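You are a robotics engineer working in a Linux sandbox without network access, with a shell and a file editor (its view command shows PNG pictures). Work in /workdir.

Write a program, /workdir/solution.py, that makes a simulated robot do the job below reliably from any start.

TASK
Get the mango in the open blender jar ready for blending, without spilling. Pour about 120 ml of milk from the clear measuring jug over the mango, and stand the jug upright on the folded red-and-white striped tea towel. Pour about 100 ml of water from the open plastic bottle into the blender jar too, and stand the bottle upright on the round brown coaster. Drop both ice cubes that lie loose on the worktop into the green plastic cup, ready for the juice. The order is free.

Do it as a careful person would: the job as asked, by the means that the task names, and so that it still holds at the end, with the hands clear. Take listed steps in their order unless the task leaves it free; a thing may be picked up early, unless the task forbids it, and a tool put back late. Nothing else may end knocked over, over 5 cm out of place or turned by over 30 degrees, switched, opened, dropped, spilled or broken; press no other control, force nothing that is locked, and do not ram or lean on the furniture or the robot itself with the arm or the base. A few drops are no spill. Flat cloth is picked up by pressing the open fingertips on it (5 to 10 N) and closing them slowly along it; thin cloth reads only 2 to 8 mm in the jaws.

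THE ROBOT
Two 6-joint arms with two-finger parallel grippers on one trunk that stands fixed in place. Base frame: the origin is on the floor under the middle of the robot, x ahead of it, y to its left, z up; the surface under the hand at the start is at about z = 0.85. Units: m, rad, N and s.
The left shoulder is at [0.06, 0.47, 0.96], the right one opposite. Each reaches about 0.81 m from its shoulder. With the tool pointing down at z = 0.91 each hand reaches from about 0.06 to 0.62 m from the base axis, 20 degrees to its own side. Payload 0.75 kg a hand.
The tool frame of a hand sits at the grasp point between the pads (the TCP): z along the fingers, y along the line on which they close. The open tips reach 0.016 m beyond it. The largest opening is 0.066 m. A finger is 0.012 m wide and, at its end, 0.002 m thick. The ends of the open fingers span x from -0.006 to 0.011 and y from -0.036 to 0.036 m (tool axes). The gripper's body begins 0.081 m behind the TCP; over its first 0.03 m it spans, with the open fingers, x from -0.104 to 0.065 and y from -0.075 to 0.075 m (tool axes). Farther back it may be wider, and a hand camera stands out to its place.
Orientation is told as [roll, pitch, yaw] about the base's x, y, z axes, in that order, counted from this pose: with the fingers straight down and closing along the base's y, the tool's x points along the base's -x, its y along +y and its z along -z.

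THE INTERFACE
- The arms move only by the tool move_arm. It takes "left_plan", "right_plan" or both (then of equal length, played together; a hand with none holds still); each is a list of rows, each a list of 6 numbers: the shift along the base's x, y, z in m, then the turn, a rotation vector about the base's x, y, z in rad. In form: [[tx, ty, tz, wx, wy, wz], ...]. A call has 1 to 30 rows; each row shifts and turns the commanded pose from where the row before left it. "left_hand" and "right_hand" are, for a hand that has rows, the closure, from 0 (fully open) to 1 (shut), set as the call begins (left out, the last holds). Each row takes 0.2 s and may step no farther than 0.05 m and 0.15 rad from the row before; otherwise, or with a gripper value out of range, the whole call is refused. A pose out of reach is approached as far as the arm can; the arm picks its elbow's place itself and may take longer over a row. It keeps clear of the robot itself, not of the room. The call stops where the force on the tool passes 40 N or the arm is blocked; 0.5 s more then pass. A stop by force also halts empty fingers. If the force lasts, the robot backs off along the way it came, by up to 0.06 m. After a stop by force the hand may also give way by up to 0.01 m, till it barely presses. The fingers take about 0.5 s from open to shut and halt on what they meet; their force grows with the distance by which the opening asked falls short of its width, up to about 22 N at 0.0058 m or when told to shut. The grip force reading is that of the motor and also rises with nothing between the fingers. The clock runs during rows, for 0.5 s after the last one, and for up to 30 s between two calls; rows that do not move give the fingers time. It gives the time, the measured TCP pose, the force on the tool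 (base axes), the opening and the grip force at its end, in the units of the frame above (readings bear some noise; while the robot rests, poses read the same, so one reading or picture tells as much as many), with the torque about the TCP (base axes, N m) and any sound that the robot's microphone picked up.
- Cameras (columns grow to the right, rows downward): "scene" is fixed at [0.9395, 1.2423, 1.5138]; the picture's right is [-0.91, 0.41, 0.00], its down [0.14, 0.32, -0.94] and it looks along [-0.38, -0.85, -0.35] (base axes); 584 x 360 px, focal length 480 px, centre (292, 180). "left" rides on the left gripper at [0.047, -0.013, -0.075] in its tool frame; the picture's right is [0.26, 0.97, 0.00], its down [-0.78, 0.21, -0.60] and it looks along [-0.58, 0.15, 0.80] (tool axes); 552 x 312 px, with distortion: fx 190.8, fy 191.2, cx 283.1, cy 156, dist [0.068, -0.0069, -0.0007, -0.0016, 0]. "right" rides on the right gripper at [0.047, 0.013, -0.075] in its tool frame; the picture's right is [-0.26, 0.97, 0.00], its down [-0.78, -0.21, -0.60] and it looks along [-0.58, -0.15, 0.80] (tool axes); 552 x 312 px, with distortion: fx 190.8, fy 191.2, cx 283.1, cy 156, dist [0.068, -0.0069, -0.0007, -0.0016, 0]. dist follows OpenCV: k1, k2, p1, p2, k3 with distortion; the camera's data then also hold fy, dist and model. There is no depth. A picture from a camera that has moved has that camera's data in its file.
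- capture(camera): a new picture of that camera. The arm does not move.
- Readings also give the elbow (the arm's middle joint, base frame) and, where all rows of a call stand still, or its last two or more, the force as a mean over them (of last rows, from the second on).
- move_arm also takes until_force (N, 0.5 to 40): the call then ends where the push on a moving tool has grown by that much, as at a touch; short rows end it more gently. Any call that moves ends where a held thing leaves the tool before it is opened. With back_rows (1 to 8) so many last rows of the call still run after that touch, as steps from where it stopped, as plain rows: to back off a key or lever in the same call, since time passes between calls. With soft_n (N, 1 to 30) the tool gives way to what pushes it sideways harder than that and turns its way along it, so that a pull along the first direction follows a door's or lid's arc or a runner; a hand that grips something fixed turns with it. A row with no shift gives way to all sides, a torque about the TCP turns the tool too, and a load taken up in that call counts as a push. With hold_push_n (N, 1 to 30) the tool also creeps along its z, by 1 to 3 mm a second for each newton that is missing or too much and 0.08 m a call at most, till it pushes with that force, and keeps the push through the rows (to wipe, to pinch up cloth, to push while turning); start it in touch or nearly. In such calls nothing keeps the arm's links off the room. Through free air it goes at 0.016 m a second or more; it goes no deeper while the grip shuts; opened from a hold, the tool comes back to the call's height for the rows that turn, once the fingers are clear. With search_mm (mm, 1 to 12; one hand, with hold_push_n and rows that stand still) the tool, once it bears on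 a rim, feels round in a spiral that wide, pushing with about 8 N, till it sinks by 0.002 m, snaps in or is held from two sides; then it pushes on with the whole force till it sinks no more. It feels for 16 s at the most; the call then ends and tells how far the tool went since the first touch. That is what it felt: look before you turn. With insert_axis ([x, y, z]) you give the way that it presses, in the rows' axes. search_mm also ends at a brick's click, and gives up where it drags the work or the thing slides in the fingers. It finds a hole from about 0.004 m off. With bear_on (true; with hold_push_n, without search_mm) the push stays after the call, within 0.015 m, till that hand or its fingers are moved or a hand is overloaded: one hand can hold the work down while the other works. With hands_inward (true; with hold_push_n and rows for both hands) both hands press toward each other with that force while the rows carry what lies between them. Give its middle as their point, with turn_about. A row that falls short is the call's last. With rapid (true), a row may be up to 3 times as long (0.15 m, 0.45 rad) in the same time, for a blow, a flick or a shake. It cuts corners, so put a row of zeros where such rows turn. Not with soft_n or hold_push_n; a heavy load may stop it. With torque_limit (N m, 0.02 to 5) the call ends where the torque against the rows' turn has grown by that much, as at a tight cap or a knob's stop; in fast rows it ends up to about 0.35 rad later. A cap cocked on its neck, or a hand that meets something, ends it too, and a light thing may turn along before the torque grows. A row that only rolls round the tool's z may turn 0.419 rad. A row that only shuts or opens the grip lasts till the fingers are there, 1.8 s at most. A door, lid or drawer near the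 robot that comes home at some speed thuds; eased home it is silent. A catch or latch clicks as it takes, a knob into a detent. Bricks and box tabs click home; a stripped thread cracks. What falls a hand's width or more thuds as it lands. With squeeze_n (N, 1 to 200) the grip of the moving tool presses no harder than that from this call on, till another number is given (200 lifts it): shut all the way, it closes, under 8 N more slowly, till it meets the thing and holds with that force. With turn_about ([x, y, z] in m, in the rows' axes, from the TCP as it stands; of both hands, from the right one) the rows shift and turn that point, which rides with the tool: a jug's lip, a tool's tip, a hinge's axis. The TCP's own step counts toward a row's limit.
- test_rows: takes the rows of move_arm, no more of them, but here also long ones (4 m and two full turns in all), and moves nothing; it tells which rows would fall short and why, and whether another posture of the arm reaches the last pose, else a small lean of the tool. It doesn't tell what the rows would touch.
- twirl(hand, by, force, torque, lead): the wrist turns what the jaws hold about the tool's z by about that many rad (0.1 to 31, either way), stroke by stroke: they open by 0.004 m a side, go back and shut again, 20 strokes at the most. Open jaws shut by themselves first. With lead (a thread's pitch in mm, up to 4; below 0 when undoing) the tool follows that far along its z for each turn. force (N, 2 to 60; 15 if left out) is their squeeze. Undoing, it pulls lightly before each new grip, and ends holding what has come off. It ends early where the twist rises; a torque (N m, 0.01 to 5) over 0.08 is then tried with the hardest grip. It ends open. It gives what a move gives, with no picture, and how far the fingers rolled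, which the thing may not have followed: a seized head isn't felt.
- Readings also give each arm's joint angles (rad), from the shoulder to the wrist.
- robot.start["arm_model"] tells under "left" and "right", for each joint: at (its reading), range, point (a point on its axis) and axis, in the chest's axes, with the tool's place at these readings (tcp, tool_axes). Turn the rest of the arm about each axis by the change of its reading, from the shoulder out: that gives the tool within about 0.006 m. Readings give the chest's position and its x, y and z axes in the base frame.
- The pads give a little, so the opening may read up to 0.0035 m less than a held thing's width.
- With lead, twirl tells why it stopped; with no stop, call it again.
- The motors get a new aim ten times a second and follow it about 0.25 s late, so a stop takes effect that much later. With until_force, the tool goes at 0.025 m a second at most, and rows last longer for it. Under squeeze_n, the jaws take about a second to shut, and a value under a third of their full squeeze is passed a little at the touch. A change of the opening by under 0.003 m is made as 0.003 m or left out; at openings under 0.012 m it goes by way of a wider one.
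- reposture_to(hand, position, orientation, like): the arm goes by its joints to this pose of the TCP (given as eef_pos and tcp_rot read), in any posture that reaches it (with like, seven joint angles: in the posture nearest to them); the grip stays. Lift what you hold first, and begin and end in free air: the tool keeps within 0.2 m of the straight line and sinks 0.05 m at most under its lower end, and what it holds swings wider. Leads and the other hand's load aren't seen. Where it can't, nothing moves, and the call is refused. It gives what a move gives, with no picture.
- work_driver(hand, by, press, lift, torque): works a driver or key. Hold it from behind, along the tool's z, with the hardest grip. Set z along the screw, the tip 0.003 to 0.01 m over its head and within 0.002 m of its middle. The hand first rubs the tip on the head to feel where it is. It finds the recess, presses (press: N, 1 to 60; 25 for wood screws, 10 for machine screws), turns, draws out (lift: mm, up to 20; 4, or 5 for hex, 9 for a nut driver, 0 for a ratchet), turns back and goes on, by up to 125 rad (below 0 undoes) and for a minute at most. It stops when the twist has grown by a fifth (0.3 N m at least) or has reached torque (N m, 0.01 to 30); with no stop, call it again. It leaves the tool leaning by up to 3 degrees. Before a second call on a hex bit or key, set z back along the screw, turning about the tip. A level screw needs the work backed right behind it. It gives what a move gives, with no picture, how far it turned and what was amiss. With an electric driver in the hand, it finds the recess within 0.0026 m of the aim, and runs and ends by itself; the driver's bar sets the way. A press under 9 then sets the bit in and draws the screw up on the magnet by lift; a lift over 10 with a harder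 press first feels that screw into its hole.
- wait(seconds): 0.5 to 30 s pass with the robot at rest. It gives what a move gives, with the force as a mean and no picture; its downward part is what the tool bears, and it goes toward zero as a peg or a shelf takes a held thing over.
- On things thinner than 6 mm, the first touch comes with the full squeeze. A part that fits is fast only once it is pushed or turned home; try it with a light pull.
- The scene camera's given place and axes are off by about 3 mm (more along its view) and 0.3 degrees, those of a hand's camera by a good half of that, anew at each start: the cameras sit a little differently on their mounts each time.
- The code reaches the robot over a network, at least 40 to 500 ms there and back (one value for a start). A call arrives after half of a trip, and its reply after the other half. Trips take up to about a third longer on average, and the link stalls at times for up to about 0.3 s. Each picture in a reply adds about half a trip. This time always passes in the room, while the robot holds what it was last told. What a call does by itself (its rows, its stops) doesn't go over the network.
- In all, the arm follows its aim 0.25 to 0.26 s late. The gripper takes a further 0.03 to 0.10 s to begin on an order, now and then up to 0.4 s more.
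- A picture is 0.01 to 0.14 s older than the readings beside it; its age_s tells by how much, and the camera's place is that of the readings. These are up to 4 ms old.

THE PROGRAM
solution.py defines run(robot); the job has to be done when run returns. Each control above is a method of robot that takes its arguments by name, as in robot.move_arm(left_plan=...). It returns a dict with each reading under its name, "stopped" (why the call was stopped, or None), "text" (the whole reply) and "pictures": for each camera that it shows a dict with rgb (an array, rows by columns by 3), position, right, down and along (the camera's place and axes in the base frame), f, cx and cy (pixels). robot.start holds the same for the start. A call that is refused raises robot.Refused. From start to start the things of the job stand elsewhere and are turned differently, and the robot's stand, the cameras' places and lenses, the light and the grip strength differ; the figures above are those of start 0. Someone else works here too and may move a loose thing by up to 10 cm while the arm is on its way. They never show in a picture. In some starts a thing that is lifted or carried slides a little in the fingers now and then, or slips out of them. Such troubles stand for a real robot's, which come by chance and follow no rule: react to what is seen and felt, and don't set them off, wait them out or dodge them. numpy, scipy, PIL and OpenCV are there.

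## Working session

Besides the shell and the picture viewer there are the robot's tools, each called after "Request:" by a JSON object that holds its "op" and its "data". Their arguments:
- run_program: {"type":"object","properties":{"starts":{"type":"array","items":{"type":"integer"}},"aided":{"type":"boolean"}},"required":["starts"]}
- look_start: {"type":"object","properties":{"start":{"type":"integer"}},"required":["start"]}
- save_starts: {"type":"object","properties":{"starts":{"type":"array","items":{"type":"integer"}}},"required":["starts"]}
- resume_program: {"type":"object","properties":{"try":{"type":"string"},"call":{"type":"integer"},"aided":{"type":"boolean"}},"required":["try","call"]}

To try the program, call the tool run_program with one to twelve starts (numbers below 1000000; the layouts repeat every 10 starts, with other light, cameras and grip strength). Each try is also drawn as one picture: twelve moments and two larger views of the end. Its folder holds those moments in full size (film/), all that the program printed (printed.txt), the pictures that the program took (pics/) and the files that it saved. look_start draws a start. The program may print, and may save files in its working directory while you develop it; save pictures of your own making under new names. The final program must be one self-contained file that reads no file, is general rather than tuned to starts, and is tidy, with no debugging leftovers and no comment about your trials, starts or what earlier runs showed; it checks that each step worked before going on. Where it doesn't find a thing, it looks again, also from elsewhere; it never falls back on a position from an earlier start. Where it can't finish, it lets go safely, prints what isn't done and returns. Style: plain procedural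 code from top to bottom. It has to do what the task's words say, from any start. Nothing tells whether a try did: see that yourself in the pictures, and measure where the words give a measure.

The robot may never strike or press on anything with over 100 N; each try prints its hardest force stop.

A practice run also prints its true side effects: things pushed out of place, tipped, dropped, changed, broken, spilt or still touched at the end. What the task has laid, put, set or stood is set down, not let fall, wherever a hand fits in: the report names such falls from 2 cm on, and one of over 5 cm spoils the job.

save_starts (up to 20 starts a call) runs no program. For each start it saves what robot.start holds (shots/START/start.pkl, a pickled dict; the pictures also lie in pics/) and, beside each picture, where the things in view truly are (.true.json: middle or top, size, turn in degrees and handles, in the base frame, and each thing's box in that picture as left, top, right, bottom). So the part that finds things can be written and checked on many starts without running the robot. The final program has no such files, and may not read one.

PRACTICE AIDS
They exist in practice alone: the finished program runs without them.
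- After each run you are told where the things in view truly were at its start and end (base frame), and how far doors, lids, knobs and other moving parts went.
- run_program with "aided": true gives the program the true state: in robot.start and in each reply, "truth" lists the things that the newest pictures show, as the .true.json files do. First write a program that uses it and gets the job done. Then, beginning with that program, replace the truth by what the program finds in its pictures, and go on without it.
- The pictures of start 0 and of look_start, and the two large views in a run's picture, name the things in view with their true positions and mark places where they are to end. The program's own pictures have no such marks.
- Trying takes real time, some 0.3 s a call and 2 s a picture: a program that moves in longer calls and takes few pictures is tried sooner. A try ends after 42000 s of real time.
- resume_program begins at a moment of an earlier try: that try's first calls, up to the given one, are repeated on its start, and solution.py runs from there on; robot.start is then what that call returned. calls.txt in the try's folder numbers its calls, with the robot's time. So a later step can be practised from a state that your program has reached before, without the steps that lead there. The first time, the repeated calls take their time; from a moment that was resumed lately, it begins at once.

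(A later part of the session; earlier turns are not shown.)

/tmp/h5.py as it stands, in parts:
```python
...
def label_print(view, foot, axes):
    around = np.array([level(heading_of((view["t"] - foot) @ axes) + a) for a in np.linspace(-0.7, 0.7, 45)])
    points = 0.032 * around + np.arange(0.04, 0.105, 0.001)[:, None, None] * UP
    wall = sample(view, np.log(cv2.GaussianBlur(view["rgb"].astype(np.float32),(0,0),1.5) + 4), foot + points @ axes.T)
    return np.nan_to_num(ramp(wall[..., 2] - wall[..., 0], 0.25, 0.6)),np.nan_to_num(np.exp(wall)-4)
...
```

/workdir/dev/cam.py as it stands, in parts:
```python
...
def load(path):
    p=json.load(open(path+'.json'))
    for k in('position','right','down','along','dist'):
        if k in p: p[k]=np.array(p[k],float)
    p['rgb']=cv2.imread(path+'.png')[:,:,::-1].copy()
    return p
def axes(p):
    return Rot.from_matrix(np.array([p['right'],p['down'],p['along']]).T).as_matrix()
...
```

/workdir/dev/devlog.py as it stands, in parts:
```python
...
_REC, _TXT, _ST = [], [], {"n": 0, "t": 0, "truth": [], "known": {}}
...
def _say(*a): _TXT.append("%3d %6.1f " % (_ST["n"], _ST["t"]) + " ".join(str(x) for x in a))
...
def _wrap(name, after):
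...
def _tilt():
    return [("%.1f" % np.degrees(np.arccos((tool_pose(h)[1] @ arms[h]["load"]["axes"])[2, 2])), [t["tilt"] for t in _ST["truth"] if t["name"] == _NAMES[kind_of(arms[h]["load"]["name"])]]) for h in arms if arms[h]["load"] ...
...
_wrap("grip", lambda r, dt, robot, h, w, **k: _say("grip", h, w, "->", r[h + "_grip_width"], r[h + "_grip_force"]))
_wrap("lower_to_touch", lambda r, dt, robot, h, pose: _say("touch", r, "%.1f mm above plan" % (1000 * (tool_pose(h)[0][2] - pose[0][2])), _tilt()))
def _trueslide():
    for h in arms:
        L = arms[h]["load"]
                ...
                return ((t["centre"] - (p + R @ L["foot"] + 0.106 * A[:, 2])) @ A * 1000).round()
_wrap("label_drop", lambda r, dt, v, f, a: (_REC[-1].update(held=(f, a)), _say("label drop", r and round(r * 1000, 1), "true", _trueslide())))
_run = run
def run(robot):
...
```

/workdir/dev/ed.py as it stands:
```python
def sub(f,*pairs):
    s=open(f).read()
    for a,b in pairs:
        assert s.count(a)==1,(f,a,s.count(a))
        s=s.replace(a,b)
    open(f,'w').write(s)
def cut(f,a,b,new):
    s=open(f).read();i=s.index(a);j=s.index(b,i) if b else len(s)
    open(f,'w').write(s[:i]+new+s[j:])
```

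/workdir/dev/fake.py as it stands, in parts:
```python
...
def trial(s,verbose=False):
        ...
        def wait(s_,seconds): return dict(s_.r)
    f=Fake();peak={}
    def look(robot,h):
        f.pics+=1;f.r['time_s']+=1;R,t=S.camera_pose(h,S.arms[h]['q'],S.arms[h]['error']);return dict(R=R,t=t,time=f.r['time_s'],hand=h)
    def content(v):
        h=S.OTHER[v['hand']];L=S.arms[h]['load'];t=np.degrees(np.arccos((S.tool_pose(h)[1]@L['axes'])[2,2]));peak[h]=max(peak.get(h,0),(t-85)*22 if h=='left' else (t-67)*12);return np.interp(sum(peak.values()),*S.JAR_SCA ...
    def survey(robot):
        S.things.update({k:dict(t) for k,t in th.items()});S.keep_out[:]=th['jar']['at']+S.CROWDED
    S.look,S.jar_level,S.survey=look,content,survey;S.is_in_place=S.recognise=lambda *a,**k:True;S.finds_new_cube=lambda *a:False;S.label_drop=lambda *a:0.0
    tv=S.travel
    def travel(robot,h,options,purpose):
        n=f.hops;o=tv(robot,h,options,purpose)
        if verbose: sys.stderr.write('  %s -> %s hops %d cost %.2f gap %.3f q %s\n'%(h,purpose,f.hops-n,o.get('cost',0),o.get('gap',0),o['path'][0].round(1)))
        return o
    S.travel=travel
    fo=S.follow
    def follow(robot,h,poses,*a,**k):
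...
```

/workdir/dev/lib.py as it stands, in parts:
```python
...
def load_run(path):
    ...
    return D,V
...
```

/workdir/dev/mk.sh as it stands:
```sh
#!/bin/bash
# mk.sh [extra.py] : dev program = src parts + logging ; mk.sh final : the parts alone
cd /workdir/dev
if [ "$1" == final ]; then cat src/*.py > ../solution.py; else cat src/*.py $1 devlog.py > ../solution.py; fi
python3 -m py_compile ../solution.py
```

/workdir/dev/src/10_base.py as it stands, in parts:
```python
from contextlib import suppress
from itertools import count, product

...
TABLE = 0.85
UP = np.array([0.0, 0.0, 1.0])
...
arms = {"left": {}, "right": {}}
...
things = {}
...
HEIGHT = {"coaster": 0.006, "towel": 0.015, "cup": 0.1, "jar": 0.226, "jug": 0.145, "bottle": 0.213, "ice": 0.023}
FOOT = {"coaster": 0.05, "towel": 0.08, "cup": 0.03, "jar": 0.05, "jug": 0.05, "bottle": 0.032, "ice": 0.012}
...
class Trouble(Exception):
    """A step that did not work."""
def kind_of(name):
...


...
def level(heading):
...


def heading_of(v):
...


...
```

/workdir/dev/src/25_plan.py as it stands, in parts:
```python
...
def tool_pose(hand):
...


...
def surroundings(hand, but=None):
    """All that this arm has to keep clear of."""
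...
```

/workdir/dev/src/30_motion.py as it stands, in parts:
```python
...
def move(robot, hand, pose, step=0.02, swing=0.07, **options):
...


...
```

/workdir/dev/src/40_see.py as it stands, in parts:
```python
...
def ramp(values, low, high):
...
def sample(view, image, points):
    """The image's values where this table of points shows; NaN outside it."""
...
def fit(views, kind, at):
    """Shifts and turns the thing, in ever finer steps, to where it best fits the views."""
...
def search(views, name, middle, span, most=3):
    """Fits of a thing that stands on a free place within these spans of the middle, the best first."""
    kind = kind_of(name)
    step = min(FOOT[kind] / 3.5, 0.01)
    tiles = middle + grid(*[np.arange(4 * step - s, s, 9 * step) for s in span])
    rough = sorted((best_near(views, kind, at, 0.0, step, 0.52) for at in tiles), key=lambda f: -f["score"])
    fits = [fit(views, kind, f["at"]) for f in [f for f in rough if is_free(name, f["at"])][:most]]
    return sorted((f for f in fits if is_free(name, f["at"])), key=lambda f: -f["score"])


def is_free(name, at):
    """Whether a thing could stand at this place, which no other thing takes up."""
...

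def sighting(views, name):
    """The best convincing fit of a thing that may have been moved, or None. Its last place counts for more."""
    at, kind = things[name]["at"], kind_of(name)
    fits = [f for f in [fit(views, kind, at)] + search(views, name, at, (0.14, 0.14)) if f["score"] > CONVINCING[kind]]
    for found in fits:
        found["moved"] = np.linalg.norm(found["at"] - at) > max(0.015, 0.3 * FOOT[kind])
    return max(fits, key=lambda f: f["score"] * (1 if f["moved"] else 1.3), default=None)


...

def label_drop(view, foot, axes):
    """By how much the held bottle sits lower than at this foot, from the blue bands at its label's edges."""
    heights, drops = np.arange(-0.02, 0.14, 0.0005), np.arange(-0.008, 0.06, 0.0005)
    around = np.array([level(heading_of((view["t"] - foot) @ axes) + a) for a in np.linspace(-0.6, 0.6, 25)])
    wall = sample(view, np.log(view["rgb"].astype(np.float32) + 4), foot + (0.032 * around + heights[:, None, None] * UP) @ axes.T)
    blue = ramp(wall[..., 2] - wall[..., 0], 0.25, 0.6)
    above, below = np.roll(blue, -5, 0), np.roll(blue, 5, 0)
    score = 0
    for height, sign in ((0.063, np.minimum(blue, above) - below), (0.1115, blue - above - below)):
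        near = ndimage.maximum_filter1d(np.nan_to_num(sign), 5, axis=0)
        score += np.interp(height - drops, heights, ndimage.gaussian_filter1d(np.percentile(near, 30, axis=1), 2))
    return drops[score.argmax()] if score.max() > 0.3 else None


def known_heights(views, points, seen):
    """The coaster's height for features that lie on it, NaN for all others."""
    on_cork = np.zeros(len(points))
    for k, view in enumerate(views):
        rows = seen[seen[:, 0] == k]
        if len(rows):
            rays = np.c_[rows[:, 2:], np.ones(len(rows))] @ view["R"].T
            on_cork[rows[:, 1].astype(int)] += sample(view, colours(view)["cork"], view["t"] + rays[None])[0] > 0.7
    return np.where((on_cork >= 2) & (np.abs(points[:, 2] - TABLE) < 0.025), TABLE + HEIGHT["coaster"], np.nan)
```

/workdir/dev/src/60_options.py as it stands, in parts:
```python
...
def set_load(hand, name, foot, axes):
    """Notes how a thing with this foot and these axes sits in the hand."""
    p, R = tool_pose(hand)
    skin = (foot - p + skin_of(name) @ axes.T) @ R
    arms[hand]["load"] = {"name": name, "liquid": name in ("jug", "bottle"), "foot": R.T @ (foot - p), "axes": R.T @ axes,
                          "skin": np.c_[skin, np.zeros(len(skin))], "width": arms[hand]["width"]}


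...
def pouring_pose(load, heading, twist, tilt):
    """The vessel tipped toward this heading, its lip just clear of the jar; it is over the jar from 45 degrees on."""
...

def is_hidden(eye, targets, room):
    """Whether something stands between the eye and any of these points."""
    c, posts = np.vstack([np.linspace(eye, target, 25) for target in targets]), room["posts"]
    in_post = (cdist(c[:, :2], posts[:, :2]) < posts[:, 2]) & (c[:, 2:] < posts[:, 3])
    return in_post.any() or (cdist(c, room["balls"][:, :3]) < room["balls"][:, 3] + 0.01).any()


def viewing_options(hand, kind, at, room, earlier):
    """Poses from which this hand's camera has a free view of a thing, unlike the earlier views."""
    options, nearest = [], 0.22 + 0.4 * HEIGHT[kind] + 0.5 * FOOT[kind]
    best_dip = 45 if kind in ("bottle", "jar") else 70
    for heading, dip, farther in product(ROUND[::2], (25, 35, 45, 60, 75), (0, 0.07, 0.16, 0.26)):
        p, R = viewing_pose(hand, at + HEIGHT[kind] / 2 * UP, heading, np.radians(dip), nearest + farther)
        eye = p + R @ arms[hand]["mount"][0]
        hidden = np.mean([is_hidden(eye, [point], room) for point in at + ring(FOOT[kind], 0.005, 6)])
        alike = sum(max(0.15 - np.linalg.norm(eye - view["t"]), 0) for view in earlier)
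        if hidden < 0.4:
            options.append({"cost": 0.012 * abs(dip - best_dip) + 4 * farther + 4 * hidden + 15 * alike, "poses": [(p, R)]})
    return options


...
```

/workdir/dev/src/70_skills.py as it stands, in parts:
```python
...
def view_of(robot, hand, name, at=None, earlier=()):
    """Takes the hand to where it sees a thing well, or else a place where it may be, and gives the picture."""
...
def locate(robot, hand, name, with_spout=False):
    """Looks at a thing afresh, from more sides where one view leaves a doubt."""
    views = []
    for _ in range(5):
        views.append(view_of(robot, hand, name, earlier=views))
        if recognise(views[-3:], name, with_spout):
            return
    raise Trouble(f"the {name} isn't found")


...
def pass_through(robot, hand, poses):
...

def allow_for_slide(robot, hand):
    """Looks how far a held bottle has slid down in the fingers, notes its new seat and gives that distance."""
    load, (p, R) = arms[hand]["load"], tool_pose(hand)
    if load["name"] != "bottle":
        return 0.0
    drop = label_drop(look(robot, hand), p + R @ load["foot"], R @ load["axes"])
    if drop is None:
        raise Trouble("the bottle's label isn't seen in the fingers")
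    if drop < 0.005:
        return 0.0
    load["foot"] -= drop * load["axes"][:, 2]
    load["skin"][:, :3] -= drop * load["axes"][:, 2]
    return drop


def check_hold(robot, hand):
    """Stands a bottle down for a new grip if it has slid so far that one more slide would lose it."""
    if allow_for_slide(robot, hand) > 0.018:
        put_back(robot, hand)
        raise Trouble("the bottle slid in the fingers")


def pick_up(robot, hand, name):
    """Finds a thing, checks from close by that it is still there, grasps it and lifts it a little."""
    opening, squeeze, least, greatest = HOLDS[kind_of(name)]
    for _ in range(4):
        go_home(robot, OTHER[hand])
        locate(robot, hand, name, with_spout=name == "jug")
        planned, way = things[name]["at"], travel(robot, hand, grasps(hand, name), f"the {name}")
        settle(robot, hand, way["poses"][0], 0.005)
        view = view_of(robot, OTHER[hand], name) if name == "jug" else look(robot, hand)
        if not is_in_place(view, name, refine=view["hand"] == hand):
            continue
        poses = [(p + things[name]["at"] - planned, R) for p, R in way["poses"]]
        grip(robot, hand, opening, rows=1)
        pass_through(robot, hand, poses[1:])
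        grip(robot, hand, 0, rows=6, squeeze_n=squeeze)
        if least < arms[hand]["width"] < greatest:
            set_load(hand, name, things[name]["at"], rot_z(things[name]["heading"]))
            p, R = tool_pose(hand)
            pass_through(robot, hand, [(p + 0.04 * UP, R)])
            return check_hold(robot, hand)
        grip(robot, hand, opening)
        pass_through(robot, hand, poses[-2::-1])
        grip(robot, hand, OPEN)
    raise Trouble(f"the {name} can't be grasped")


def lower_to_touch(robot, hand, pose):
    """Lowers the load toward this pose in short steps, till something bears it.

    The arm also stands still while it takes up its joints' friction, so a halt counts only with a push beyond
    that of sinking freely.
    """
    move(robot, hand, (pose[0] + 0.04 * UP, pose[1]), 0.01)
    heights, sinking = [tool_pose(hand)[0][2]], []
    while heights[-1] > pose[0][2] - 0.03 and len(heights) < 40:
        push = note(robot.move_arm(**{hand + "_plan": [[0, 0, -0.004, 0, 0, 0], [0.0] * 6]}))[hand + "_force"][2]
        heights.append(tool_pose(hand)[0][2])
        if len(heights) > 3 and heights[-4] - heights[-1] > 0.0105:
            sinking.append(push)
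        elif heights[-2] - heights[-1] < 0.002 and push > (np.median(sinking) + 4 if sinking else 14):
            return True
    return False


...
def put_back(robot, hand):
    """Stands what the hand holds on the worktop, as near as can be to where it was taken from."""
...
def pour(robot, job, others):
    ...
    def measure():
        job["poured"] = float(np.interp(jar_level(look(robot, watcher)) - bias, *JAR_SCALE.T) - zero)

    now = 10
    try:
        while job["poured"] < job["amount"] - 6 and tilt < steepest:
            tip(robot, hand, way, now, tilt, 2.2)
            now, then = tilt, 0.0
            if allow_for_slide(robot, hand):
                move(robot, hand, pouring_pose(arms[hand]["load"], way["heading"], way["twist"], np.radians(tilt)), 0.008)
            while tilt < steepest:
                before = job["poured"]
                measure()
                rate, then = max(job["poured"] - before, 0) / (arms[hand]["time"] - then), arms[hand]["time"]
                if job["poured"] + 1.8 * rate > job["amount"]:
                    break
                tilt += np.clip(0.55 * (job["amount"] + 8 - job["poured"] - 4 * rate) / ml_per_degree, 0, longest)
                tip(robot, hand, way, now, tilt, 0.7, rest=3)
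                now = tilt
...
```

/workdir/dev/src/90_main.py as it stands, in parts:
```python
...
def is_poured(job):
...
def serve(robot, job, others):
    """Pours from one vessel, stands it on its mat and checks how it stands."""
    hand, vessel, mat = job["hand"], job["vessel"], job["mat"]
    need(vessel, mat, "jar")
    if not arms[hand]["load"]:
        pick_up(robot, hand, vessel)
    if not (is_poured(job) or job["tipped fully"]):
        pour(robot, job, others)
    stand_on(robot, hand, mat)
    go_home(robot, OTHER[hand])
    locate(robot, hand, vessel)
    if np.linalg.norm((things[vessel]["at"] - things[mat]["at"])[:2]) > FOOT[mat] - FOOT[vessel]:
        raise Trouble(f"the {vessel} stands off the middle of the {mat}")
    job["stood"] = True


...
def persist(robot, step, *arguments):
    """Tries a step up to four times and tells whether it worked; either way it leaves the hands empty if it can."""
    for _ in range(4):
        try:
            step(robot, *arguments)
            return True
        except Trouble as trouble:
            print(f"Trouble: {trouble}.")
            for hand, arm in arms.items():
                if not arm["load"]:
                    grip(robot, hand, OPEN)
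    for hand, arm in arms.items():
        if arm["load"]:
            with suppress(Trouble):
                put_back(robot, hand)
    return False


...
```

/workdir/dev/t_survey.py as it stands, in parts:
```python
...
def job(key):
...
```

```bash
cd /workdir/dev; export OMP_NUM_THREADS=1 OPENBLAS_NUM_THREADS=1; cp -r src src_031; python3 - <<'E'
from ed import *
cut('src/40_see.py','def label_drop','def known_heights','''def label_print(view, foot, axes):
    """The blue print on the near side of a bottle with this foot and these axes, unrolled with a row to a mm."""
    around = np.array([level(heading_of((view["t"] - foot) @ axes) + a) for a in np.linspace(-0.7, 0.7, 45)])
    points = foot + (FOOT["bottle"] * around + np.arange(0.04, 0.105, 0.001)[:, None, None] * UP) @ axes.T
    wall = sample(view, np.log(cv2.GaussianBlur(view["rgb"].astype(np.float32), (0, 0), 1.5) + 4), points)
    return np.nan_to_num(ramp(wall[..., 2] - wall[..., 0], 0.25, 0.6))


''')
sub('src/40_see.py',('''    """Fits of a thing that stands on a free place within these spans of the middle, the best first."""
    kind = kind_of(name)
''','''    """Fits of a thing that stands in sight on a free place within these spans of the middle, the best first."""
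    kind, room = kind_of(name), surroundings(views[-1]["hand"], name)
'''),('''    fits = [fit(views, kind, f["at"]) for f in [f for f in rough if is_free(name, f["at"])][:most]]
''','''    places = (f["at"] for f in rough if is_free(name, f["at"]) and is_in_sight(views, kind, f["at"], room))
    fits = [fit(views, kind, at) for at in islice(places, most)]
'''),('''def sighting(''','''def is_hidden(eye, targets, room):
    """Whether something stands between the eye and any of these points."""
    c, posts = np.vstack([np.linspace(eye, target, 25) for target in targets]), room["posts"]
    in_post = (cdist(c[:, :2], posts[:, :2]) < posts[:, 2]) & (c[:, 2:] < posts[:, 3])
    return in_post.any() or (cdist(c, room["balls"][:, :3]) < room["balls"][:, 3] + 0.01).any()


def is_in_sight(views, kind, at, room):
    return not all(is_hidden(view["t"], [at + HEIGHT[kind] * UP], room) for view in views)


def sighting('''))
cut('src/60_options.py','def is_hidden','def viewing_options','')
sub('src/10_base.py',('import count, product','import count, islice, product'))
sub('src/60_options.py',('"width": arms[hand]["width"]}','"width": arms[hand]["width"], "slid": False}'))
cut('src/70_skills.py','def allow_for_slide','def pick_up','''def has_slid(robot, hand):
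    """Whether a held bottle's label has left the place where the first look found it; its foot then hangs lower."""
    load, (p, R) = arms[hand]["load"], tool_pose(hand)
    if load["name"] == "bottle" and not load["slid"]:
        label = label_print(look(robot, hand), p + R @ load["foot"], R @ load["axes"])
        first = load.setdefault("label", label[10:-3, 4:-4])
        if cv2.matchTemplate(label, first, cv2.TM_CCOEFF_NORMED).max() < 0.55:
            load["slid"] = True
            load["foot"] -= 0.03 * load["axes"][:, 2]
            load["skin"][:, :3] -= 0.03 * load["axes"][:, 2]
    return load["slid"]


def check_hold(robot, hand):
    if has_slid(robot, hand):
        raise Trouble("the bottle slid in the fingers")


''')
sub('src/70_skills.py',('''            p, R = tool_pose(hand)
            pass_through(robot, hand, [(p + 0.04 * UP, R)])
''','''            check_hold(robot, hand)
            p, R = tool_pose(hand)
            pass_through(robot, hand, [(p + 0.05 * UP, R)])
'''),('pose[0][2] - 0.03 and len(heights) < 40','pose[0][2] - 0.05 and len(heights) < 45'),
('''        allow_for_slide(robot, hand)
        options''','''        has_slid(robot, hand)
        options'''),
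('''            if allow_for_slide(robot, hand):
                move(robot, hand, pouring_pose(arms[hand]["load"], way["heading"], way["twist"], np.radians(tilt)), 0.008)
''','''            check_hold(robot, hand)
'''),
('''    views = []
    for _ in range(5):
        views.append(view_of(robot, hand, name, earlier=views))
''','''    views, known = [], things[name]["at"]
    for _ in range(5):
        views.append(view_of(robot, hand, name, earlier=views))
        things[name]["at"] = known
'''))
sub('src/90_main.py',('''    if not arms[hand]["load"]:
        pick_up(robot, hand, vessel)
    if not (is_poured(job) or job["tipped fully"]):
''','''    to_pour = not (is_poured(job) or job["tipped fully"])
    if to_pour and arms[hand]["load"] and arms[hand]["load"]["slid"]:
        put_back(robot, hand)
    if not arms[hand]["load"]:
        pick_up(robot, hand, vessel)
    if to_pour:
'''),('up to four times','up to six times'),('''    for _ in range(4):
        try:
            step''','''    for _ in range(6):
        try:
            step'''))
cut('devlog.py','_wrap("label_drop"','_run = run','''def _labelled(r, dt, v, f, a):
    first = arms[v["hand"]]["load"].get("label"); _REC[-1].update(held=(f, a))
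    _say("label match", first is not None and "%.2f" % cv2.matchTemplate(r, first, cv2.TM_CCOEFF_NORMED).max(), "true", _trueslide())
_wrap("label_print", _labelled)
''')
sub('devlog.py',('pose[0][2])), _tilt()))','pose[0][2])), _tilt(), _trueslide()))'))
sub('fake.py',('S.label_drop=lambda *a:0.0','S.has_slid=lambda *a:False'))
E
python3 fake.py 0 10; python3 t_survey.py '031*'
```

```text
0 jug [-0.17 -0.26] handle 98 hops 57 pics 62 t 10 
1 jug [-0.2  -0.31] handle 84 hops 54 pics 62 t 12 
2 jug [-0.15 -0.25] handle 158 hops 57 pics 62 t 8 
3 jug [-0.17 -0.22] handle -31 hops 56 pics 62 t 10 
4 jug [-0.17 -0.25] handle 97 hops 52 pics 62 t 10 
5 jug [-0.14 -0.26] handle -40 hops 48 pics 62 t 12 
6 jug [-0.15 -0.21] handle 173 hops 53 pics 62 t 9 
7 jug [-0.17 -0.28] handle 130 hops 57 pics 62 t 9 
8 jug [-0.18 -0.3 ] handle -9 hops 54 pics 62 t 10 
9 jug [-0.14 -0.29] handle 124 hops 60 pics 62 t 9 
0 of 10 had trouble
031_start40  jar(2s) 0.55[5] cup(1s) 0.59[6] coa(1s) 0.90[4] tow(6s) 0.53[9] bot(2s) 0.40[8] 0.12X jug(2s) 0.36[7] ice(13s) 0.86[8] 0.61[7] 0.14X 0.14X
031_start41  jar(2s) 0.58[3] 0.12X cup(1s) 0.77[4] coa(1s) 0.90[6] tow(6s) 0.57[5] bot(2s) 0.47[7] 0.08X jug(2s) 0.54[2] 0.09X ice(13s) 0.89[5] 0.26[3] 0.10X 0.09X
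031_start42  jar(2s) 0.54[8] 0.11X cup(1s) 0.59[5] coa(1s) 0.98[6] tow(6s) 0.53[4] bot(2s) 0.42[6] jug(2s) 0.47[5] ice(13s) 0.96[6] 0.46[6] 0.26X[-0.22 -0.21] 0.16X
031_start43  jar(2s) 0.50[7] 0.15X cup(2s) 0.79[5] coa(1s) 0.87[6] 0.05X tow(6s) 0.54[13] bot(2s) 0.37[5] 0.11X jug(2s) 0.46[6] 0.21X[0.22 0.1 ] ice(13s) 0.79[4] 0.62[9] 0.14X 0.12X
031_start44  jar(2s) 0.53[2] cup(1s) 0.58[1] coa(1s) 0.97[3] 0.12X tow(6s) 0.58[4] bot(2s) 0.44[1] 0.15X jug(2s) 0.43[1] ice(13s) 0.79[1] 0.43[2] 0.12X 0.10X
031_start45  jar(2s) 0.53[2] 0.20X cup(1s) 0.69[1] coa(1s) 0.93[4] tow(6s) 0.49[4] bot(2s) 0.41[3] jug(2s) 0.51[2] ice(13s) 0.85[3] 0.66[3] 0.16X 0.14X
031_start46  jar(2s) 0.59[5] cup(2s) 0.54[3] coa(1s) 0.67[5] tow(6s) 0.59[12] bot(2s) 0.41[5] 0.11X jug(2s) 0.50[3] 0.19X ice(12s) 0.91[5] 0.85[3] 0.18X 0.14X
031_start47  jar(2s) 0.54[6] cup(2s) 0.55[4] coa(1s) 0.85[4] tow(6s) 0.47[11] bot(2s) 0.50[4] jug(2s) 0.46[4] 0.16X ice(12s) 0.92[2] 0.89[4] 0.13X 0.10X
031_start48  jar(2s) 0.40[8] 0.26X[0. 0.] cup(1s) 0.49[3] coa(1s) 0.84[10] 0.09X tow(6s) 0.44[13] bot(2s) 0.34[10] 0.11X jug(2s) 0.44[7] ice(13s) 0.94[7] 0.93[7] 0.31X[-0.1   0.23]
031_start49  jar(2s) 0.56[6] 0.11X cup(2s) 0.46[6] coa(1s) 0.80[9] tow(6s) 0.57[3] bot(2s) 0.38[7] 0.10X jug(2s) 0.34[3] 0.15X ice(13s) 0.99[3] 0.84[4] 0.24X[-0.19 -0.23] 0.17X
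```

```bash
cd /workdir/dev; export OMP_NUM_THREADS=1 OPENBLAS_NUM_THREADS=1; python3 - <<'E'
from ed import *
sub('src/40_see.py',('np.arange(4 * step - s, s, 9 * step)','np.arange(4 * step - s, s + 4 * step, 9 * step)'))
E
cat > /tmp/h6.py <<'E'
exec(open('/workdir/dev/lib.py').read())
D,V=load_run('/workdir/runs/031_start43')
for n,spot in ((249,[.424,.141]),(266,[.31,.1]),(268,[.31,.28]),(275,[.31,-.08]),(280,[.47,.28])):
    things.clear();things.update(V[n]['things']);things.pop('ice cube 2',0)
    print(n,[(f['at'][:2].round(3),round(f['score'],2)) for f in search([V[n]['view']],'ice',np.r_[spot,TABLE],(.13,.13))])
E
python3 /tmp/h6.py; cat t_close.py
```

```text
249 [(array([0.431, 0.144]), np.float64(0.18)), (array([0.445, 0.128]), np.float64(0.14)), (array([0.411, 0.093]), np.float64(0.1))]
266 [(array([0.427, 0.14 ]), np.float64(0.99)), (array([0.427, 0.14 ]), np.float64(0.99)), (array([0.321, 0.039]), np.float64(0.37))]
268 [(array([0.348, 0.223]), np.float64(0.25)), (array([0.385, 0.157]), np.float64(0.16)), (array([0.194, 0.164]), 0.0)]
275 [(array([ 0.272, -0.047]), np.float64(0.25)), (array([ 0.326, -0.125]), np.float64(0.23)), (array([0.402, 0.057]), np.float64(0.17))]
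280 [(array([0.474, 0.205]), np.float64(0.34)), (array([0.474, 0.205]), np.float64(0.34)), (array([0.473, 0.289]), np.float64(0.15))]
"""replays the logged close-up checks: t_close.py runglob [kinds]"""
exec(open('/workdir/dev/lib.py').read())
import re,copy
from multiprocessing import Pool
kinds=sys.argv[2:] or list(LOOKS)
def job(path):
    D,V=load_run(path);out=[];rng=np.random.default_rng(0)
    for l in open(path+'/log.txt'):
        m=re.match(r'\s*(\d+)\s+\S+ (in place\?|recognise) (ice cube \d|\w+) (True|False|\d)',l)
        if not m or int(m[1]) not in V: continue
        n,name=int(m[1]),m[3];k=kind_of(name);r=V[n];v=dict(r['view'])
        if k not in kinds or name not in r['things']: continue
        things.clear();things.update(copy.deepcopy(r['things']))
        for h in arms: arms[h]['load']=r['load'][h]
        T=[t for t in feet(r['reply'].get('truth'),k) if np.linalg.norm((t[0]-things[name]['at'])[:2])<.03]
        if not T: continue
        at0=things[name]['at'];f=fit([v],k,at0);e=(f['at']-T[0][0])[:2]*1000;d=(f['at']-at0)[:2]*1000
        wrong=0
        for a in rng.uniform(0,6.28,6):
            things[name]['at']=at0+rng.uniform(.025,.1)*level(a)
            if is_free(name,things[name]['at']): wrong+=is_in_place(v,name)
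        things[name]['at']=at0+.07*level(a);F=search([v],name,things[name]['at'],(.14,.14))
        good=bool(F) and np.linalg.norm(F[0]['at']-f['at'])<.006
        false=max([g['score'] for g in F if np.linalg.norm(g['at']-f['at'])>.03],default=0)
        out.append((k,m[2][:2],f['score'],e,d,wrong,good,false,path[-2:],n))
    return out
if __name__=='__main__':
    with Pool(2) as p: R=sum(p.map(job,[q[:-8] for q in sorted(glob.glob('/workdir/runs/'+sys.argv[1]+'/log.pkl'))],1),[])
    for k in kinds:
        for t in('re','in'):
            X=sorted([r for r in R if r[:2]==(k,t)],key=lambda r:r[2])
            if X: print(k,t,len(X),'low',*['%.2f(%s:%d)'%(r[2],r[8],r[9]) for r in X[:4]],'med %.2f'%X[len(X)//2][2],'| shift',*['%.0f(%s:%d)'%(np.linalg.norm(r[4]),r[8],r[9]) for r in sorted(X,key=lambda r:-np.linalg.norm(r[4]))[:3]],
              '| wrongly in place',[(r[8],r[9]) for r in X if r[5]],'| search missed',[(r[8],r[9],round(float(r[7]),2)) for r in X if not r[6]],'max false %.2f'%max(r[7] for r in X))
```

```bash
cd /workdir/dev; ./mk.sh; wc -l ../solution.py
```

```text
1472 ../solution.py
```

Request:
{"op": "run_program", "data": {"starts": [40,41,43,48,49,32,11], "aided": true}}

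```text
start 40: the program ran to its end; ended at 472 s after 326 calls; force stops 0; side effects: none; picture: runs/032_start40/film.png
truly, at the start (base frame, m): measuring jug middle [0.304, -0.139, 0.922], turned 98.0 degrees; blender jar middle [0.48, 0.076, 0.966], turned -90.0 degrees; folded tea towel middle [0.611, -0.185, 0.858], turned 92.0 degrees; water bottle middle [0.462, 0.243, 0.956], turned 5.0 degrees; coaster middle [0.423, 0.491, 0.853], turned 80.0 degrees; plastic cup middle [0.305, 0.044, 0.9], turned 18.0 degrees; ice cube middle [0.285, 0.258, 0.861], turned 46.0 degrees; tea strainer middle [0.35, -0.4, 0.874], turned -90.0 degrees; drinking glass middle [0.55, -0.5, 0.912], turned -30.0 degrees; drinking glass middle [0.54, -0.37, 0.912], turned -50.0 degrees; spoon middle [0.29, 0.8, 0.859], turned -90.0 degrees; mango middle [0.618, 0.448, 0.883], turned -28.0 degrees; mango piece middle [0.485, 0.12, 0.989], turned -16.0 degrees; mango piece middle [0.456, 0.115, 0.952], turned -101.0 degrees
truly, at the end (base frame, m): measuring jug middle [0.6, -0.169, 0.939], turned 138.0 degrees; blender jar middle [0.48, 0.076, 0.966], turned -90.0 degrees; folded tea towel middle [0.611, -0.189, 0.858], turned 93.0 degrees; water bottle middle [0.422, 0.5, 0.962], turned 2.0 degrees; coaster middle [0.423, 0.491, 0.853], turned 79.0 degrees; ice cube middle [0.302, 0.034, 0.865], turned 161.0 degrees; plastic cup middle [0.305, 0.045, 0.9], turned 18.0 degrees; tea strainer middle [0.35, -0.4, 0.874], turned -90.0 degrees; drinking glass middle [0.55, -0.5, 0.912], turned -30.0 degrees; drinking glass middle [0.54, -0.37, 0.912], turned -50.0 degrees; mango middle [0.618, 0.448, 0.883], turned -28.0 degrees; mango piece middle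 [0.485, 0.12, 0.989], turned -15.0 degrees
truly, parts that move: blender speed dial turns from 0 (shut) to 120 (open) degrees: 0 at the start, 0 to 0 on the way, 0 at the end; drive coupling turns from 0 (shut) to 360 (open) degrees: -0 at the start, -0 to -0 on the way, -0 at the end; pulse button slides from 0 (shut) to 3 (open) mm: -0 at the start, -0 to -0 on the way, -0 at the end; top counter drawer slides from 0 (shut) to 475 (open) mm: 0 at the start, 0 to 0 on the way, 0 at the end; safety pin slides from 0 (shut) to 5 (open) mm: -0 at the start, -0 to -0 on the way, -0 at the end
Trouble: the bottle slid in the fingers.
Poured 99 ml of water.
Poured 119 ml of milk.
Done.

start 41: the program ran to its end; ended at 405 s after 297 calls; force stops 0; side effects: none; picture: runs/032_start41/film.png
truly, at the start (base frame, m): measuring jug middle [0.281, -0.243, 0.922], turned 84.0 degrees; blender jar middle [0.48, 0.026, 0.966], turned -90.0 degrees; folded tea towel middle [0.629, -0.236, 0.858], turned -174.0 degrees; water bottle middle [0.368, 0.204, 0.956], turned -117.0 degrees; coaster middle [0.353, 0.357, 0.853], turned 163.0 degrees; plastic cup middle [0.26, 0.033, 0.9], turned -3.0 degrees; tea strainer middle [0.35, -0.45, 0.874], turned -90.0 degrees; drinking glass middle [0.54, -0.42, 0.912], turned -50.0 degrees; drinking glass middle [0.55, -0.55, 0.912], turned -30.0 degrees; spoon middle [0.29, 0.75, 0.859], turned -90.0 degrees; mango middle [0.618, 0.398, 0.883], turned -28.0 degrees; mango middle [0.65, 0.477, 0.884], turned -20.0 degrees
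truly, at the end (base frame, m): measuring jug middle [0.622, -0.223, 0.939], turned 101.0 degrees; blender jar middle [0.48, 0.026, 0.966], turned -90.0 degrees; folded tea towel middle [0.629, -0.241, 0.858], turned -172.0 degrees; water bottle middle [0.348, 0.355, 0.962], turned -141.0 degrees; coaster middle [0.353, 0.357, 0.853], turned 163.0 degrees; ice cube middle [0.26, 0.023, 0.865], turned 84.0 degrees; plastic cup middle [0.261, 0.034, 0.9], turned -3.0 degrees; tea strainer middle [0.35, -0.45, 0.874], turned -90.0 degrees; drinking glass middle [0.54, -0.42, 0.912], turned -50.0 degrees; drinking glass middle [0.55, -0.55, 0.912], turned -30.0 degrees; mango middle [0.618, 0.398, 0.883], turned -28.0 degrees; mango middle [0.65, 0.477, 0.884], turned -20.0 degrees
truly, parts that move: blender speed dial turns from 0 (shut) to 120 (open) degrees: 0 at the start, 0 to 0 on the way, 0 at the end; drive coupling turns from 0 (shut) to 360 (open) degrees: -0 at the start, -0 to -0 on the way, -0 at the end; pulse button slides from 0 (shut) to 3 (open) mm: -0 at the start, -0 to -0 on the way, -0 at the end; safety pin slides from 0 (shut) to 5 (open) mm: -0 at the start, -0 to -0 on the way, -0 at the end; left counter cupboard door turns from 0 (shut) to 108 (open) degrees: 0 at the start, 0 to 0 on the way, 0 at the end
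Poured 102 ml of water.
Poured 119 ml of milk.
Done.

start 43: the program ran to its end; ended at 471 s after 304 calls; force stops 0; side effects: none; picture: runs/032_start43/film.png
truly, at the start (base frame, m): measuring jug middle [0.322, -0.177, 0.922], turned -31.0 degrees; blender jar middle [0.48, 0.026, 0.966], turned -90.0 degrees; folded tea towel middle [0.636, -0.227, 0.858], turned -28.0 degrees; water bottle middle [0.413, 0.212, 0.956], turned 171.0 degrees; coaster middle [0.401, 0.352, 0.853], turned -44.0 degrees; plastic cup middle [0.263, 0.0, 0.9], turned 11.0 degrees; tea strainer middle [0.35, -0.45, 0.874], turned -90.0 degrees; drinking glass middle [0.54, -0.42, 0.912], turned -50.0 degrees; drinking glass middle [0.55, -0.55, 0.912], turned -30.0 degrees; spoon middle [0.29, 0.75, 0.859], turned -90.0 degrees; mango middle [0.618, 0.398, 0.883], turned -28.0 degrees; mango middle [0.65, 0.477, 0.884], turned -20.0 degrees
truly, at the end (base frame, m): measuring jug middle [0.628, -0.244, 0.939], turned -123.0 degrees; blender jar middle [0.48, 0.026, 0.966], turned -90.0 degrees; folded tea towel middle [0.636, -0.219, 0.858], turned -30.0 degrees; water bottle middle [0.4, 0.357, 0.962], turned -99.0 degrees; coaster middle [0.401, 0.352, 0.853], turned -44.0 degrees; ice cube middle [0.267, -0.004, 0.888], turned -83.0 degrees; plastic cup middle [0.263, 0.001, 0.9], turned 11.0 degrees; tea strainer middle [0.35, -0.45, 0.874], turned -90.0 degrees; drinking glass middle [0.54, -0.42, 0.912], turned -50.0 degrees; drinking glass middle [0.55, -0.55, 0.912], turned -30.0 degrees; mango middle [0.618, 0.398, 0.883], turned -28.0 degrees
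truly, parts that move: blender speed dial turns from 0 (shut) to 120 (open) degrees: 0 at the start, 0 to 0 on the way, 0 at the end; drive coupling turns from 0 (shut) to 360 (open) degrees: -0 at the start, -0 to -0 on the way, -0 at the end; pulse button slides from 0 (shut) to 3 (open) mm: -0 at the start, -0 to -0 on the way, -0 at the end; safety pin slides from 0 (shut) to 5 (open) mm: -0 at the start, -0 to -0 on the way, -0 at the end
Poured 103 ml of water.
Poured 119 ml of milk.
Done.

start 48: the program ran to its end; ended at 510 s after 294 calls; force stops 0; side effects: none; picture: runs/032_start48/film.png
truly, at the start (base frame, m): measuring jug middle [0.313, -0.346, 0.922], turned -9.0 degrees; blender jar middle [0.48, -0.074, 0.966], turned -90.0 degrees; folded tea towel middle [0.613, -0.318, 0.858], turned -159.0 degrees; water bottle middle [0.391, 0.158, 0.956], turned 136.0 degrees; coaster middle [0.408, 0.344, 0.853], turned -21.0 degrees; plastic cup middle [0.319, -0.079, 0.9], turned -109.0 degrees; tea strainer middle [0.35, -0.55, 0.874], turned -90.0 degrees; spoon middle [0.29, 0.65, 0.859], turned -90.0 degrees; drinking glass middle [0.54, -0.52, 0.912], turned -50.0 degrees; drinking glass middle [0.55, -0.65, 0.912], turned -30.0 degrees; mango piece middle [0.586, 0.649, 0.867], turned -60.0 degrees
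truly, at the end (base frame, m): measuring jug middle [0.602, -0.333, 0.939], turned -123.0 degrees; blender jar middle [0.48, -0.074, 0.966], turned -90.0 degrees; folded tea towel middle [0.617, -0.316, 0.858], turned -160.0 degrees; water bottle middle [0.409, 0.346, 0.962], turned -141.0 degrees; coaster middle [0.408, 0.344, 0.853], turned -21.0 degrees; plastic cup middle [0.321, -0.08, 0.9], turned -108.0 degrees; tea strainer middle [0.35, -0.55, 0.874], turned -90.0 degrees; spoon middle [0.29, 0.65, 0.859], turned -90.0 degrees; drinking glass middle [0.54, -0.52, 0.912], turned -50.0 degrees; drinking glass middle [0.55, -0.65, 0.912], turned -30.0 degrees
truly, parts that move: blender speed dial turns from 0 (shut) to 120 (open) degrees: 0 at the start, 0 to 0 on the way, 0 at the end; pulse button slides from 0 (shut) to 3 (open) mm: -0 at the start, -0 to -0 on the way, -0 at the end; drive coupling turns from 0 (shut) to 360 (open) degrees: -0 at the start, -0 to -0 on the way, -0 at the end; safety pin slides from 0 (shut) to 5 (open) mm: -0 at the start, -0 to -0 on the way, -0 at the end; top counter drawer slides from 0 (shut) to 475 (open) mm: 0 at the start, 0 to 0 on the way, 0 at the end
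Poured 104 ml of water.
Poured 124 ml of milk.
Done.

start 49: the program ran to its end; ended at 548 s after 325 calls; force stops 0; side effects: none; picture: runs/032_start49/film.png
truly, at the start (base frame, m): measuring jug middle [0.328, -0.222, 0.922], turned 124.0 degrees; blender jar middle [0.48, 0.026, 0.966], turned -90.0 degrees; folded tea towel middle [0.567, -0.239, 0.858], turned -94.0 degrees; water bottle middle [0.283, 0.34, 0.956], turned -97.0 degrees; coaster middle [0.417, 0.383, 0.853], turned 173.0 degrees; ice cube middle [0.348, 0.246, 0.861], turned 176.0 degrees; plastic cup middle [0.287, 0.022, 0.9], turned 137.0 degrees; ice cube middle [0.379, 0.197, 0.861], turned 45.0 degrees; tea strainer middle [0.35, -0.45, 0.874], turned -90.0 degrees; drinking glass middle [0.54, -0.42, 0.912], turned -50.0 degrees; drinking glass middle [0.55, -0.55, 0.912], turned -30.0 degrees; spoon middle [0.29, 0.75, 0.859], turned -90.0 degrees; mango middle [0.618, 0.398, 0.883], turned -28.0 degrees; mango middle [0.65, 0.477, 0.884], turned -20.0 degrees
truly, at the end (base frame, m): measuring jug middle [0.548, -0.23, 0.939], turned 113.0 degrees; blender jar middle [0.48, 0.026, 0.966], turned -90.0 degrees; folded tea towel middle [0.572, -0.245, 0.858], turned -93.0 degrees; water bottle middle [0.415, 0.388, 0.962], turned -54.0 degrees; coaster middle [0.417, 0.383, 0.853], turned 173.0 degrees; plastic cup middle [0.287, 0.021, 0.9], turned 137.0 degrees; tea strainer middle [0.35, -0.45, 0.874], turned -90.0 degrees; drinking glass middle [0.54, -0.42, 0.912], turned -50.0 degrees; drinking glass middle [0.55, -0.55, 0.912], turned -30.0 degrees; mango middle [0.618, 0.398, 0.883], turned -28.0 degrees
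truly, parts that move: blender speed dial turns from 0 (shut) to 120 (open) degrees: 0 at the start, 0 to 0 on the way, 0 at the end; drive coupling turns from 0 (shut) to 360 (open) degrees: -0 at the start, -0 to -0 on the way, -0 at the end; pulse button slides from 0 (shut) to 3 (open) mm: -0 at the start, -0 to -0 on the way, -0 at the end; top counter drawer slides from 0 (shut) to 475 (open) mm: 0 at the start, 0 to 0 on the way, 0 at the end
Trouble: the bottle slid in the fingers.
Poured 99 ml of water.
Poured 120 ml of milk.
Done.

start 32: the program ran to its end; ended at 443 s after 311 calls; force stops 0; side effects: none; picture: runs/032_start32/film.png
truly, at the start (base frame, m): measuring jug middle [0.317, -0.246, 0.922], turned 158.0 degrees; blender jar middle [0.48, -0.024, 0.966], turned -90.0 degrees; folded tea towel middle [0.563, -0.227, 0.858], turned 100.0 degrees; water bottle middle [0.422, 0.174, 0.956], turned 18.0 degrees; coaster middle [0.334, 0.359, 0.853], turned -72.0 degrees; plastic cup middle [0.352, -0.067, 0.9], turned 172.0 degrees; tea strainer middle [0.35, -0.5, 0.874], turned -90.0 degrees; drinking glass middle [0.54, -0.47, 0.912], turned -50.0 degrees; spoon middle [0.29, 0.7, 0.859], turned -90.0 degrees; drinking glass middle [0.55, -0.6, 0.912], turned -30.0 degrees; mango middle [0.618, 0.348, 0.883], turned -28.0 degrees
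truly, at the end (base frame, m): measuring jug middle [0.552, -0.209, 0.939], turned 158.0 degrees; blender jar middle [0.48, -0.024, 0.966], turned -90.0 degrees; folded tea towel middle [0.567, -0.228, 0.858], turned 101.0 degrees; water bottle middle [0.332, 0.363, 0.962], turned -20.0 degrees; coaster middle [0.334, 0.359, 0.853], turned -72.0 degrees; plastic cup middle [0.352, -0.066, 0.9], turned 171.0 degrees; tea strainer middle [0.35, -0.5, 0.874], turned -90.0 degrees; drinking glass middle [0.54, -0.47, 0.912], turned -50.0 degrees; drinking glass middle [0.55, -0.6, 0.912], turned -30.0 degrees; mango middle [0.618, 0.348, 0.883], turned -28.0 degrees
truly, parts that move: blender speed dial turns from 0 (shut) to 120 (open) degrees: 0 at the start, 0 to 0 on the way, 0 at the end; pulse button slides from 0 (shut) to 3 (open) mm: -0 at the start, -0 to -0 on the way, -0 at the end; drive coupling turns from 0 (shut) to 360 (open) degrees: -0 at the start, -0 to -0 on the way, -0 at the end; safety pin slides from 0 (shut) to 5 (open) mm: -0 at the start, -0 to -0 on the way, -0 at the end; left counter cupboard door turns from 0 (shut) to 108 (open) degrees: 0 at the start, 0 to 0 on the way, 0 at the end
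Poured 108 ml of water.
Poured 120 ml of milk.
Done.

start 11: the program ran to its end; ended at 406 s after 298 calls; force stops 0; side effects: none; picture: runs/032_start11/film.png
truly, at the start (base frame, m): measuring jug middle [0.281, -0.243, 0.922], turned 84.0 degrees; blender jar middle [0.48, 0.026, 0.966], turned -90.0 degrees; folded tea towel middle [0.629, -0.236, 0.858], turned -174.0 degrees; water bottle middle [0.368, 0.204, 0.956], turned -117.0 degrees; coaster middle [0.353, 0.357, 0.853], turned 163.0 degrees; plastic cup middle [0.26, 0.033, 0.9], turned -3.0 degrees; tea strainer middle [0.35, -0.45, 0.874], turned -90.0 degrees; drinking glass middle [0.54, -0.42, 0.912], turned -50.0 degrees; drinking glass middle [0.55, -0.55, 0.912], turned -30.0 degrees; spoon middle [0.29, 0.75, 0.859], turned -90.0 degrees; mango middle [0.618, 0.398, 0.883], turned -28.0 degrees; mango middle [0.65, 0.477, 0.884], turned -20.0 degrees
truly, at the end (base frame, m): measuring jug middle [0.602, -0.229, 0.939], turned 139.0 degrees; blender jar middle [0.48, 0.026, 0.966], turned -90.0 degrees; folded tea towel middle [0.63, -0.237, 0.858], turned -173.0 degrees; water bottle middle [0.348, 0.357, 0.962], turned -142.0 degrees; coaster middle [0.353, 0.357, 0.853], turned 163.0 degrees; plastic cup middle [0.26, 0.034, 0.9], turned -3.0 degrees; tea strainer middle [0.35, -0.45, 0.874], turned -90.0 degrees; drinking glass middle [0.54, -0.42, 0.912], turned -50.0 degrees; drinking glass middle [0.55, -0.55, 0.912], turned -30.0 degrees; mango middle [0.618, 0.398, 0.883], turned -28.0 degrees; mango middle [0.65, 0.477, 0.884], turned -20.0 degrees
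truly, parts that move: blender speed dial turns from 0 (shut) to 120 (open) degrees: 0 at the start, 0 to 0 on the way, 0 at the end; drive coupling turns from 0 (shut) to 360 (open) degrees: -0 at the start, -0 to -0 on the way, -0 at the end; pulse button slides from 0 (shut) to 3 (open) mm: -0 at the start, -0 to -0 on the way, -0 at the end; top counter drawer slides from 0 (shut) to 475 (open) mm: 0 at the start, 0 to 0 on the way, 0 at the end; safety pin slides from 0 (shut) to 5 (open) mm: -0 at the start, -0 to -0 on the way, -0 at the end; left counter cupboard door turns from 0 (shut) to 108 (open) degrees: 0 at the start, 0 to 0 on the way, 0 at the end
Poured 105 ml of water.
Poured 121 ml of milk.
Done.
```

```bash
cd /workdir; cp -r dev/src dev/src_032; for s in 40 41 43 48 49 32 11; do echo == $s; grep -E "touch|label match|TROUBLE|STOPPED|REFUSED|TRUE MOVE|False \[" runs/032_start$s/log.txt | cut -c1-110; done
```

```text
== 40
 47   81.3 label match False true [-8.  3. -0.]
 51   86.8 label match 0.00 true [-11.   7. -22.]
 74  113.6 touch True -4.7 mm above plan [('3.6', [3])] [-11.   5.   9.]
 88  139.3 label match False true [-6.  5.  1.]
 93  145.2 label match 0.98 true [-6.  5.  0.]
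100  153.0 label match 0.96 true [-3.  5.  0.]
103  160.5 label match 0.88 true [-1.  9. -0.]
138  204.5 label match 0.84 true [-4.  7. -2.]
160  230.8 touch True 2.0 mm above plan [('1.1', [1])] [-6.  7. -1.]
186  273.7 REFUSED reposture_to it found no way there; nothing moved
187  273.7 REFUSED reposture_to it found no way there; nothing moved
254  361.0 touch True 6.9 mm above plan [('3.1', [0])] [-20.  -4. -41.]
== 41
 43   74.1 label match False true [-10.   1.   1.]
 46   77.4 label match 0.97 true [-10.   1.  -0.]
 54   85.4 label match 0.93 true [-6. -1. -2.]
 57   92.5 label match 0.86 true [-2.  2. -7.]
 99  140.5 label match 0.91 true [-6. -0. -2.]
121  164.9 touch True 0.3 mm above plan [('1.6', [2])] [-10.  -3.   1.]
190  261.9 REFUSED reposture_to it found no way there; nothing moved
192  263.3 REFUSED reposture_to it found no way there; nothing moved
219  292.2 touch True 5.8 mm above plan [('3.8', [3])] [-17. -12. -36.]
== 43
 47   86.6 label match False true [-1. -2.  1.]
 51   91.7 label match 0.95 true [-2. -0. -0.]
 53   94.4 REFUSED reposture_to it found no way there; nothing moved
 60  102.3 label match 0.84 true [-5.  5. -1.]
 63  110.3 label match 0.85 true [ 0.  7. -0.]
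 97  157.9 label match 0.85 true [-4.  6.  0.]
117  184.2 touch True 2.3 mm above plan [('1.8', [3])] [-2.  3.  0.]
130  210.4 recognise jug 1 False [err -8 4 15deg] of 0.92[err -8 4] 0.92[err -8 4] 0.10[err 184 -51] 0.10[err 
148  238.8 REFUSED reposture_to it found no way there; nothing moved
220  341.2 touch True -1.2 mm above plan [('3.5', [1])] [-20. -11. -34.]
280  437.2 REFUSED reposture_to it found no way there; nothing moved
283  440.2 REFUSED reposture_to it found no way there; nothing moved
== 48
 49   98.2 label match False true [9. 0. 1.]
 52  102.7 label match 1.00 true [ 9.  1. -0.]
 58  111.5 label match 0.92 true [ 3.  3. -1.]
 61  120.4 label match 0.81 true [ 1.  7. -7.]
102  184.1 label match 0.84 true [-1.  5. -3.]
122  213.8 touch True 6.2 mm above plan [('2.3', [5])] [-5. -5. -4.]
134  237.1 recognise jug 1 False [err -6 1 5deg] of 0.71[err -6 1] 0.71[err -6 1] 0.16[err 144 12] 0.15[err 14
136  240.9 recognise jug 2 False [err -6 1 -6deg] of 0.74[err -6 1] 0.74[err -6 1] 0.16[err 144 12] 0.18[err -
212  368.6 touch True 11.2 mm above plan [('2.0', [4])] [-15.  -3. -42.]
== 49
 43   87.6 label match False true [-8.  3.  0.]
 46   92.2 label match -0.04 true [ -7.   5. -27.]
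 63  116.4 touch True -1.2 mm above plan [('0.8', [1])] [-6.  8.  3.]
 76  143.2 label match False true [-9.  5.  1.]
 79  147.4 label match 0.92 true [-7.  7. -0.]
 85  156.1 label match 0.92 true [-2.  9. -2.]
 88  164.8 label match 0.92 true [ 2.  8. -5.]
128  224.5 label match 0.93 true [-3.  9. -1.]
151  256.9 touch True 0.8 mm above plan [('0.9', [0])] [-6. 12.  1.]
181  310.6 REFUSED reposture_to it found no way there; nothing moved
225  382.0 REFUSED reposture_to it found no way there; nothing moved
227  384.2 REFUSED reposture_to it found no way there; nothing moved
251  417.9 touch True 6.6 mm above plan [('1.6', [0])] [-25.  -8. -39.]
== 32
 47   82.0 label match False true [-7.  4. -0.]
 51   86.8 label match 0.97 true [-8.  5. -0.]
 53   89.1 REFUSED reposture_to it found no way there; nothing moved
 61   97.6 label match 0.97 true [-4.  9. -1.]
 64  105.1 label match 0.96 true [-6.  8. -3.]
108  159.3 label match 0.90 true [-6. 12. -2.]
109  159.3 REFUSED reposture_to it found no way there; nothing moved
110  159.3 REFUSED reposture_to it found no way there; nothing moved
113  162.6 REFUSED reposture_to it found no way there; nothing moved
132  186.1 touch True 4.9 mm above plan [('0.6', [3])] [-12.   5.  -3.]
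228  321.9 touch True 0.4 mm above plan [('4.4', [1])] [-18.   8. -36.]
241  342.4 recognise ice cube 2 1 False [err -52 15 40deg] of 0.48[err 3 -3 10deg] 0.77[err -18 53 21deg] 0.79
== 11
 44   74.9 label match False true [-10.   0.  -0.]
 47   78.4 label match 0.97 true [-10.   1.  -0.]
 55   86.4 label match 0.97 true [-6. -2. -2.]
 58   93.5 label match 0.93 true [-2. -0. -7.]
100  141.3 label match 0.84 true [-9.  1. -2.]
123  166.4 touch True 1.9 mm above plan [('1.5', [3])] [-11.  -0.   1.]
219  292.4 touch True 0.4 mm above plan [('2.8', [1])] [-19.  -1. -34.]
```

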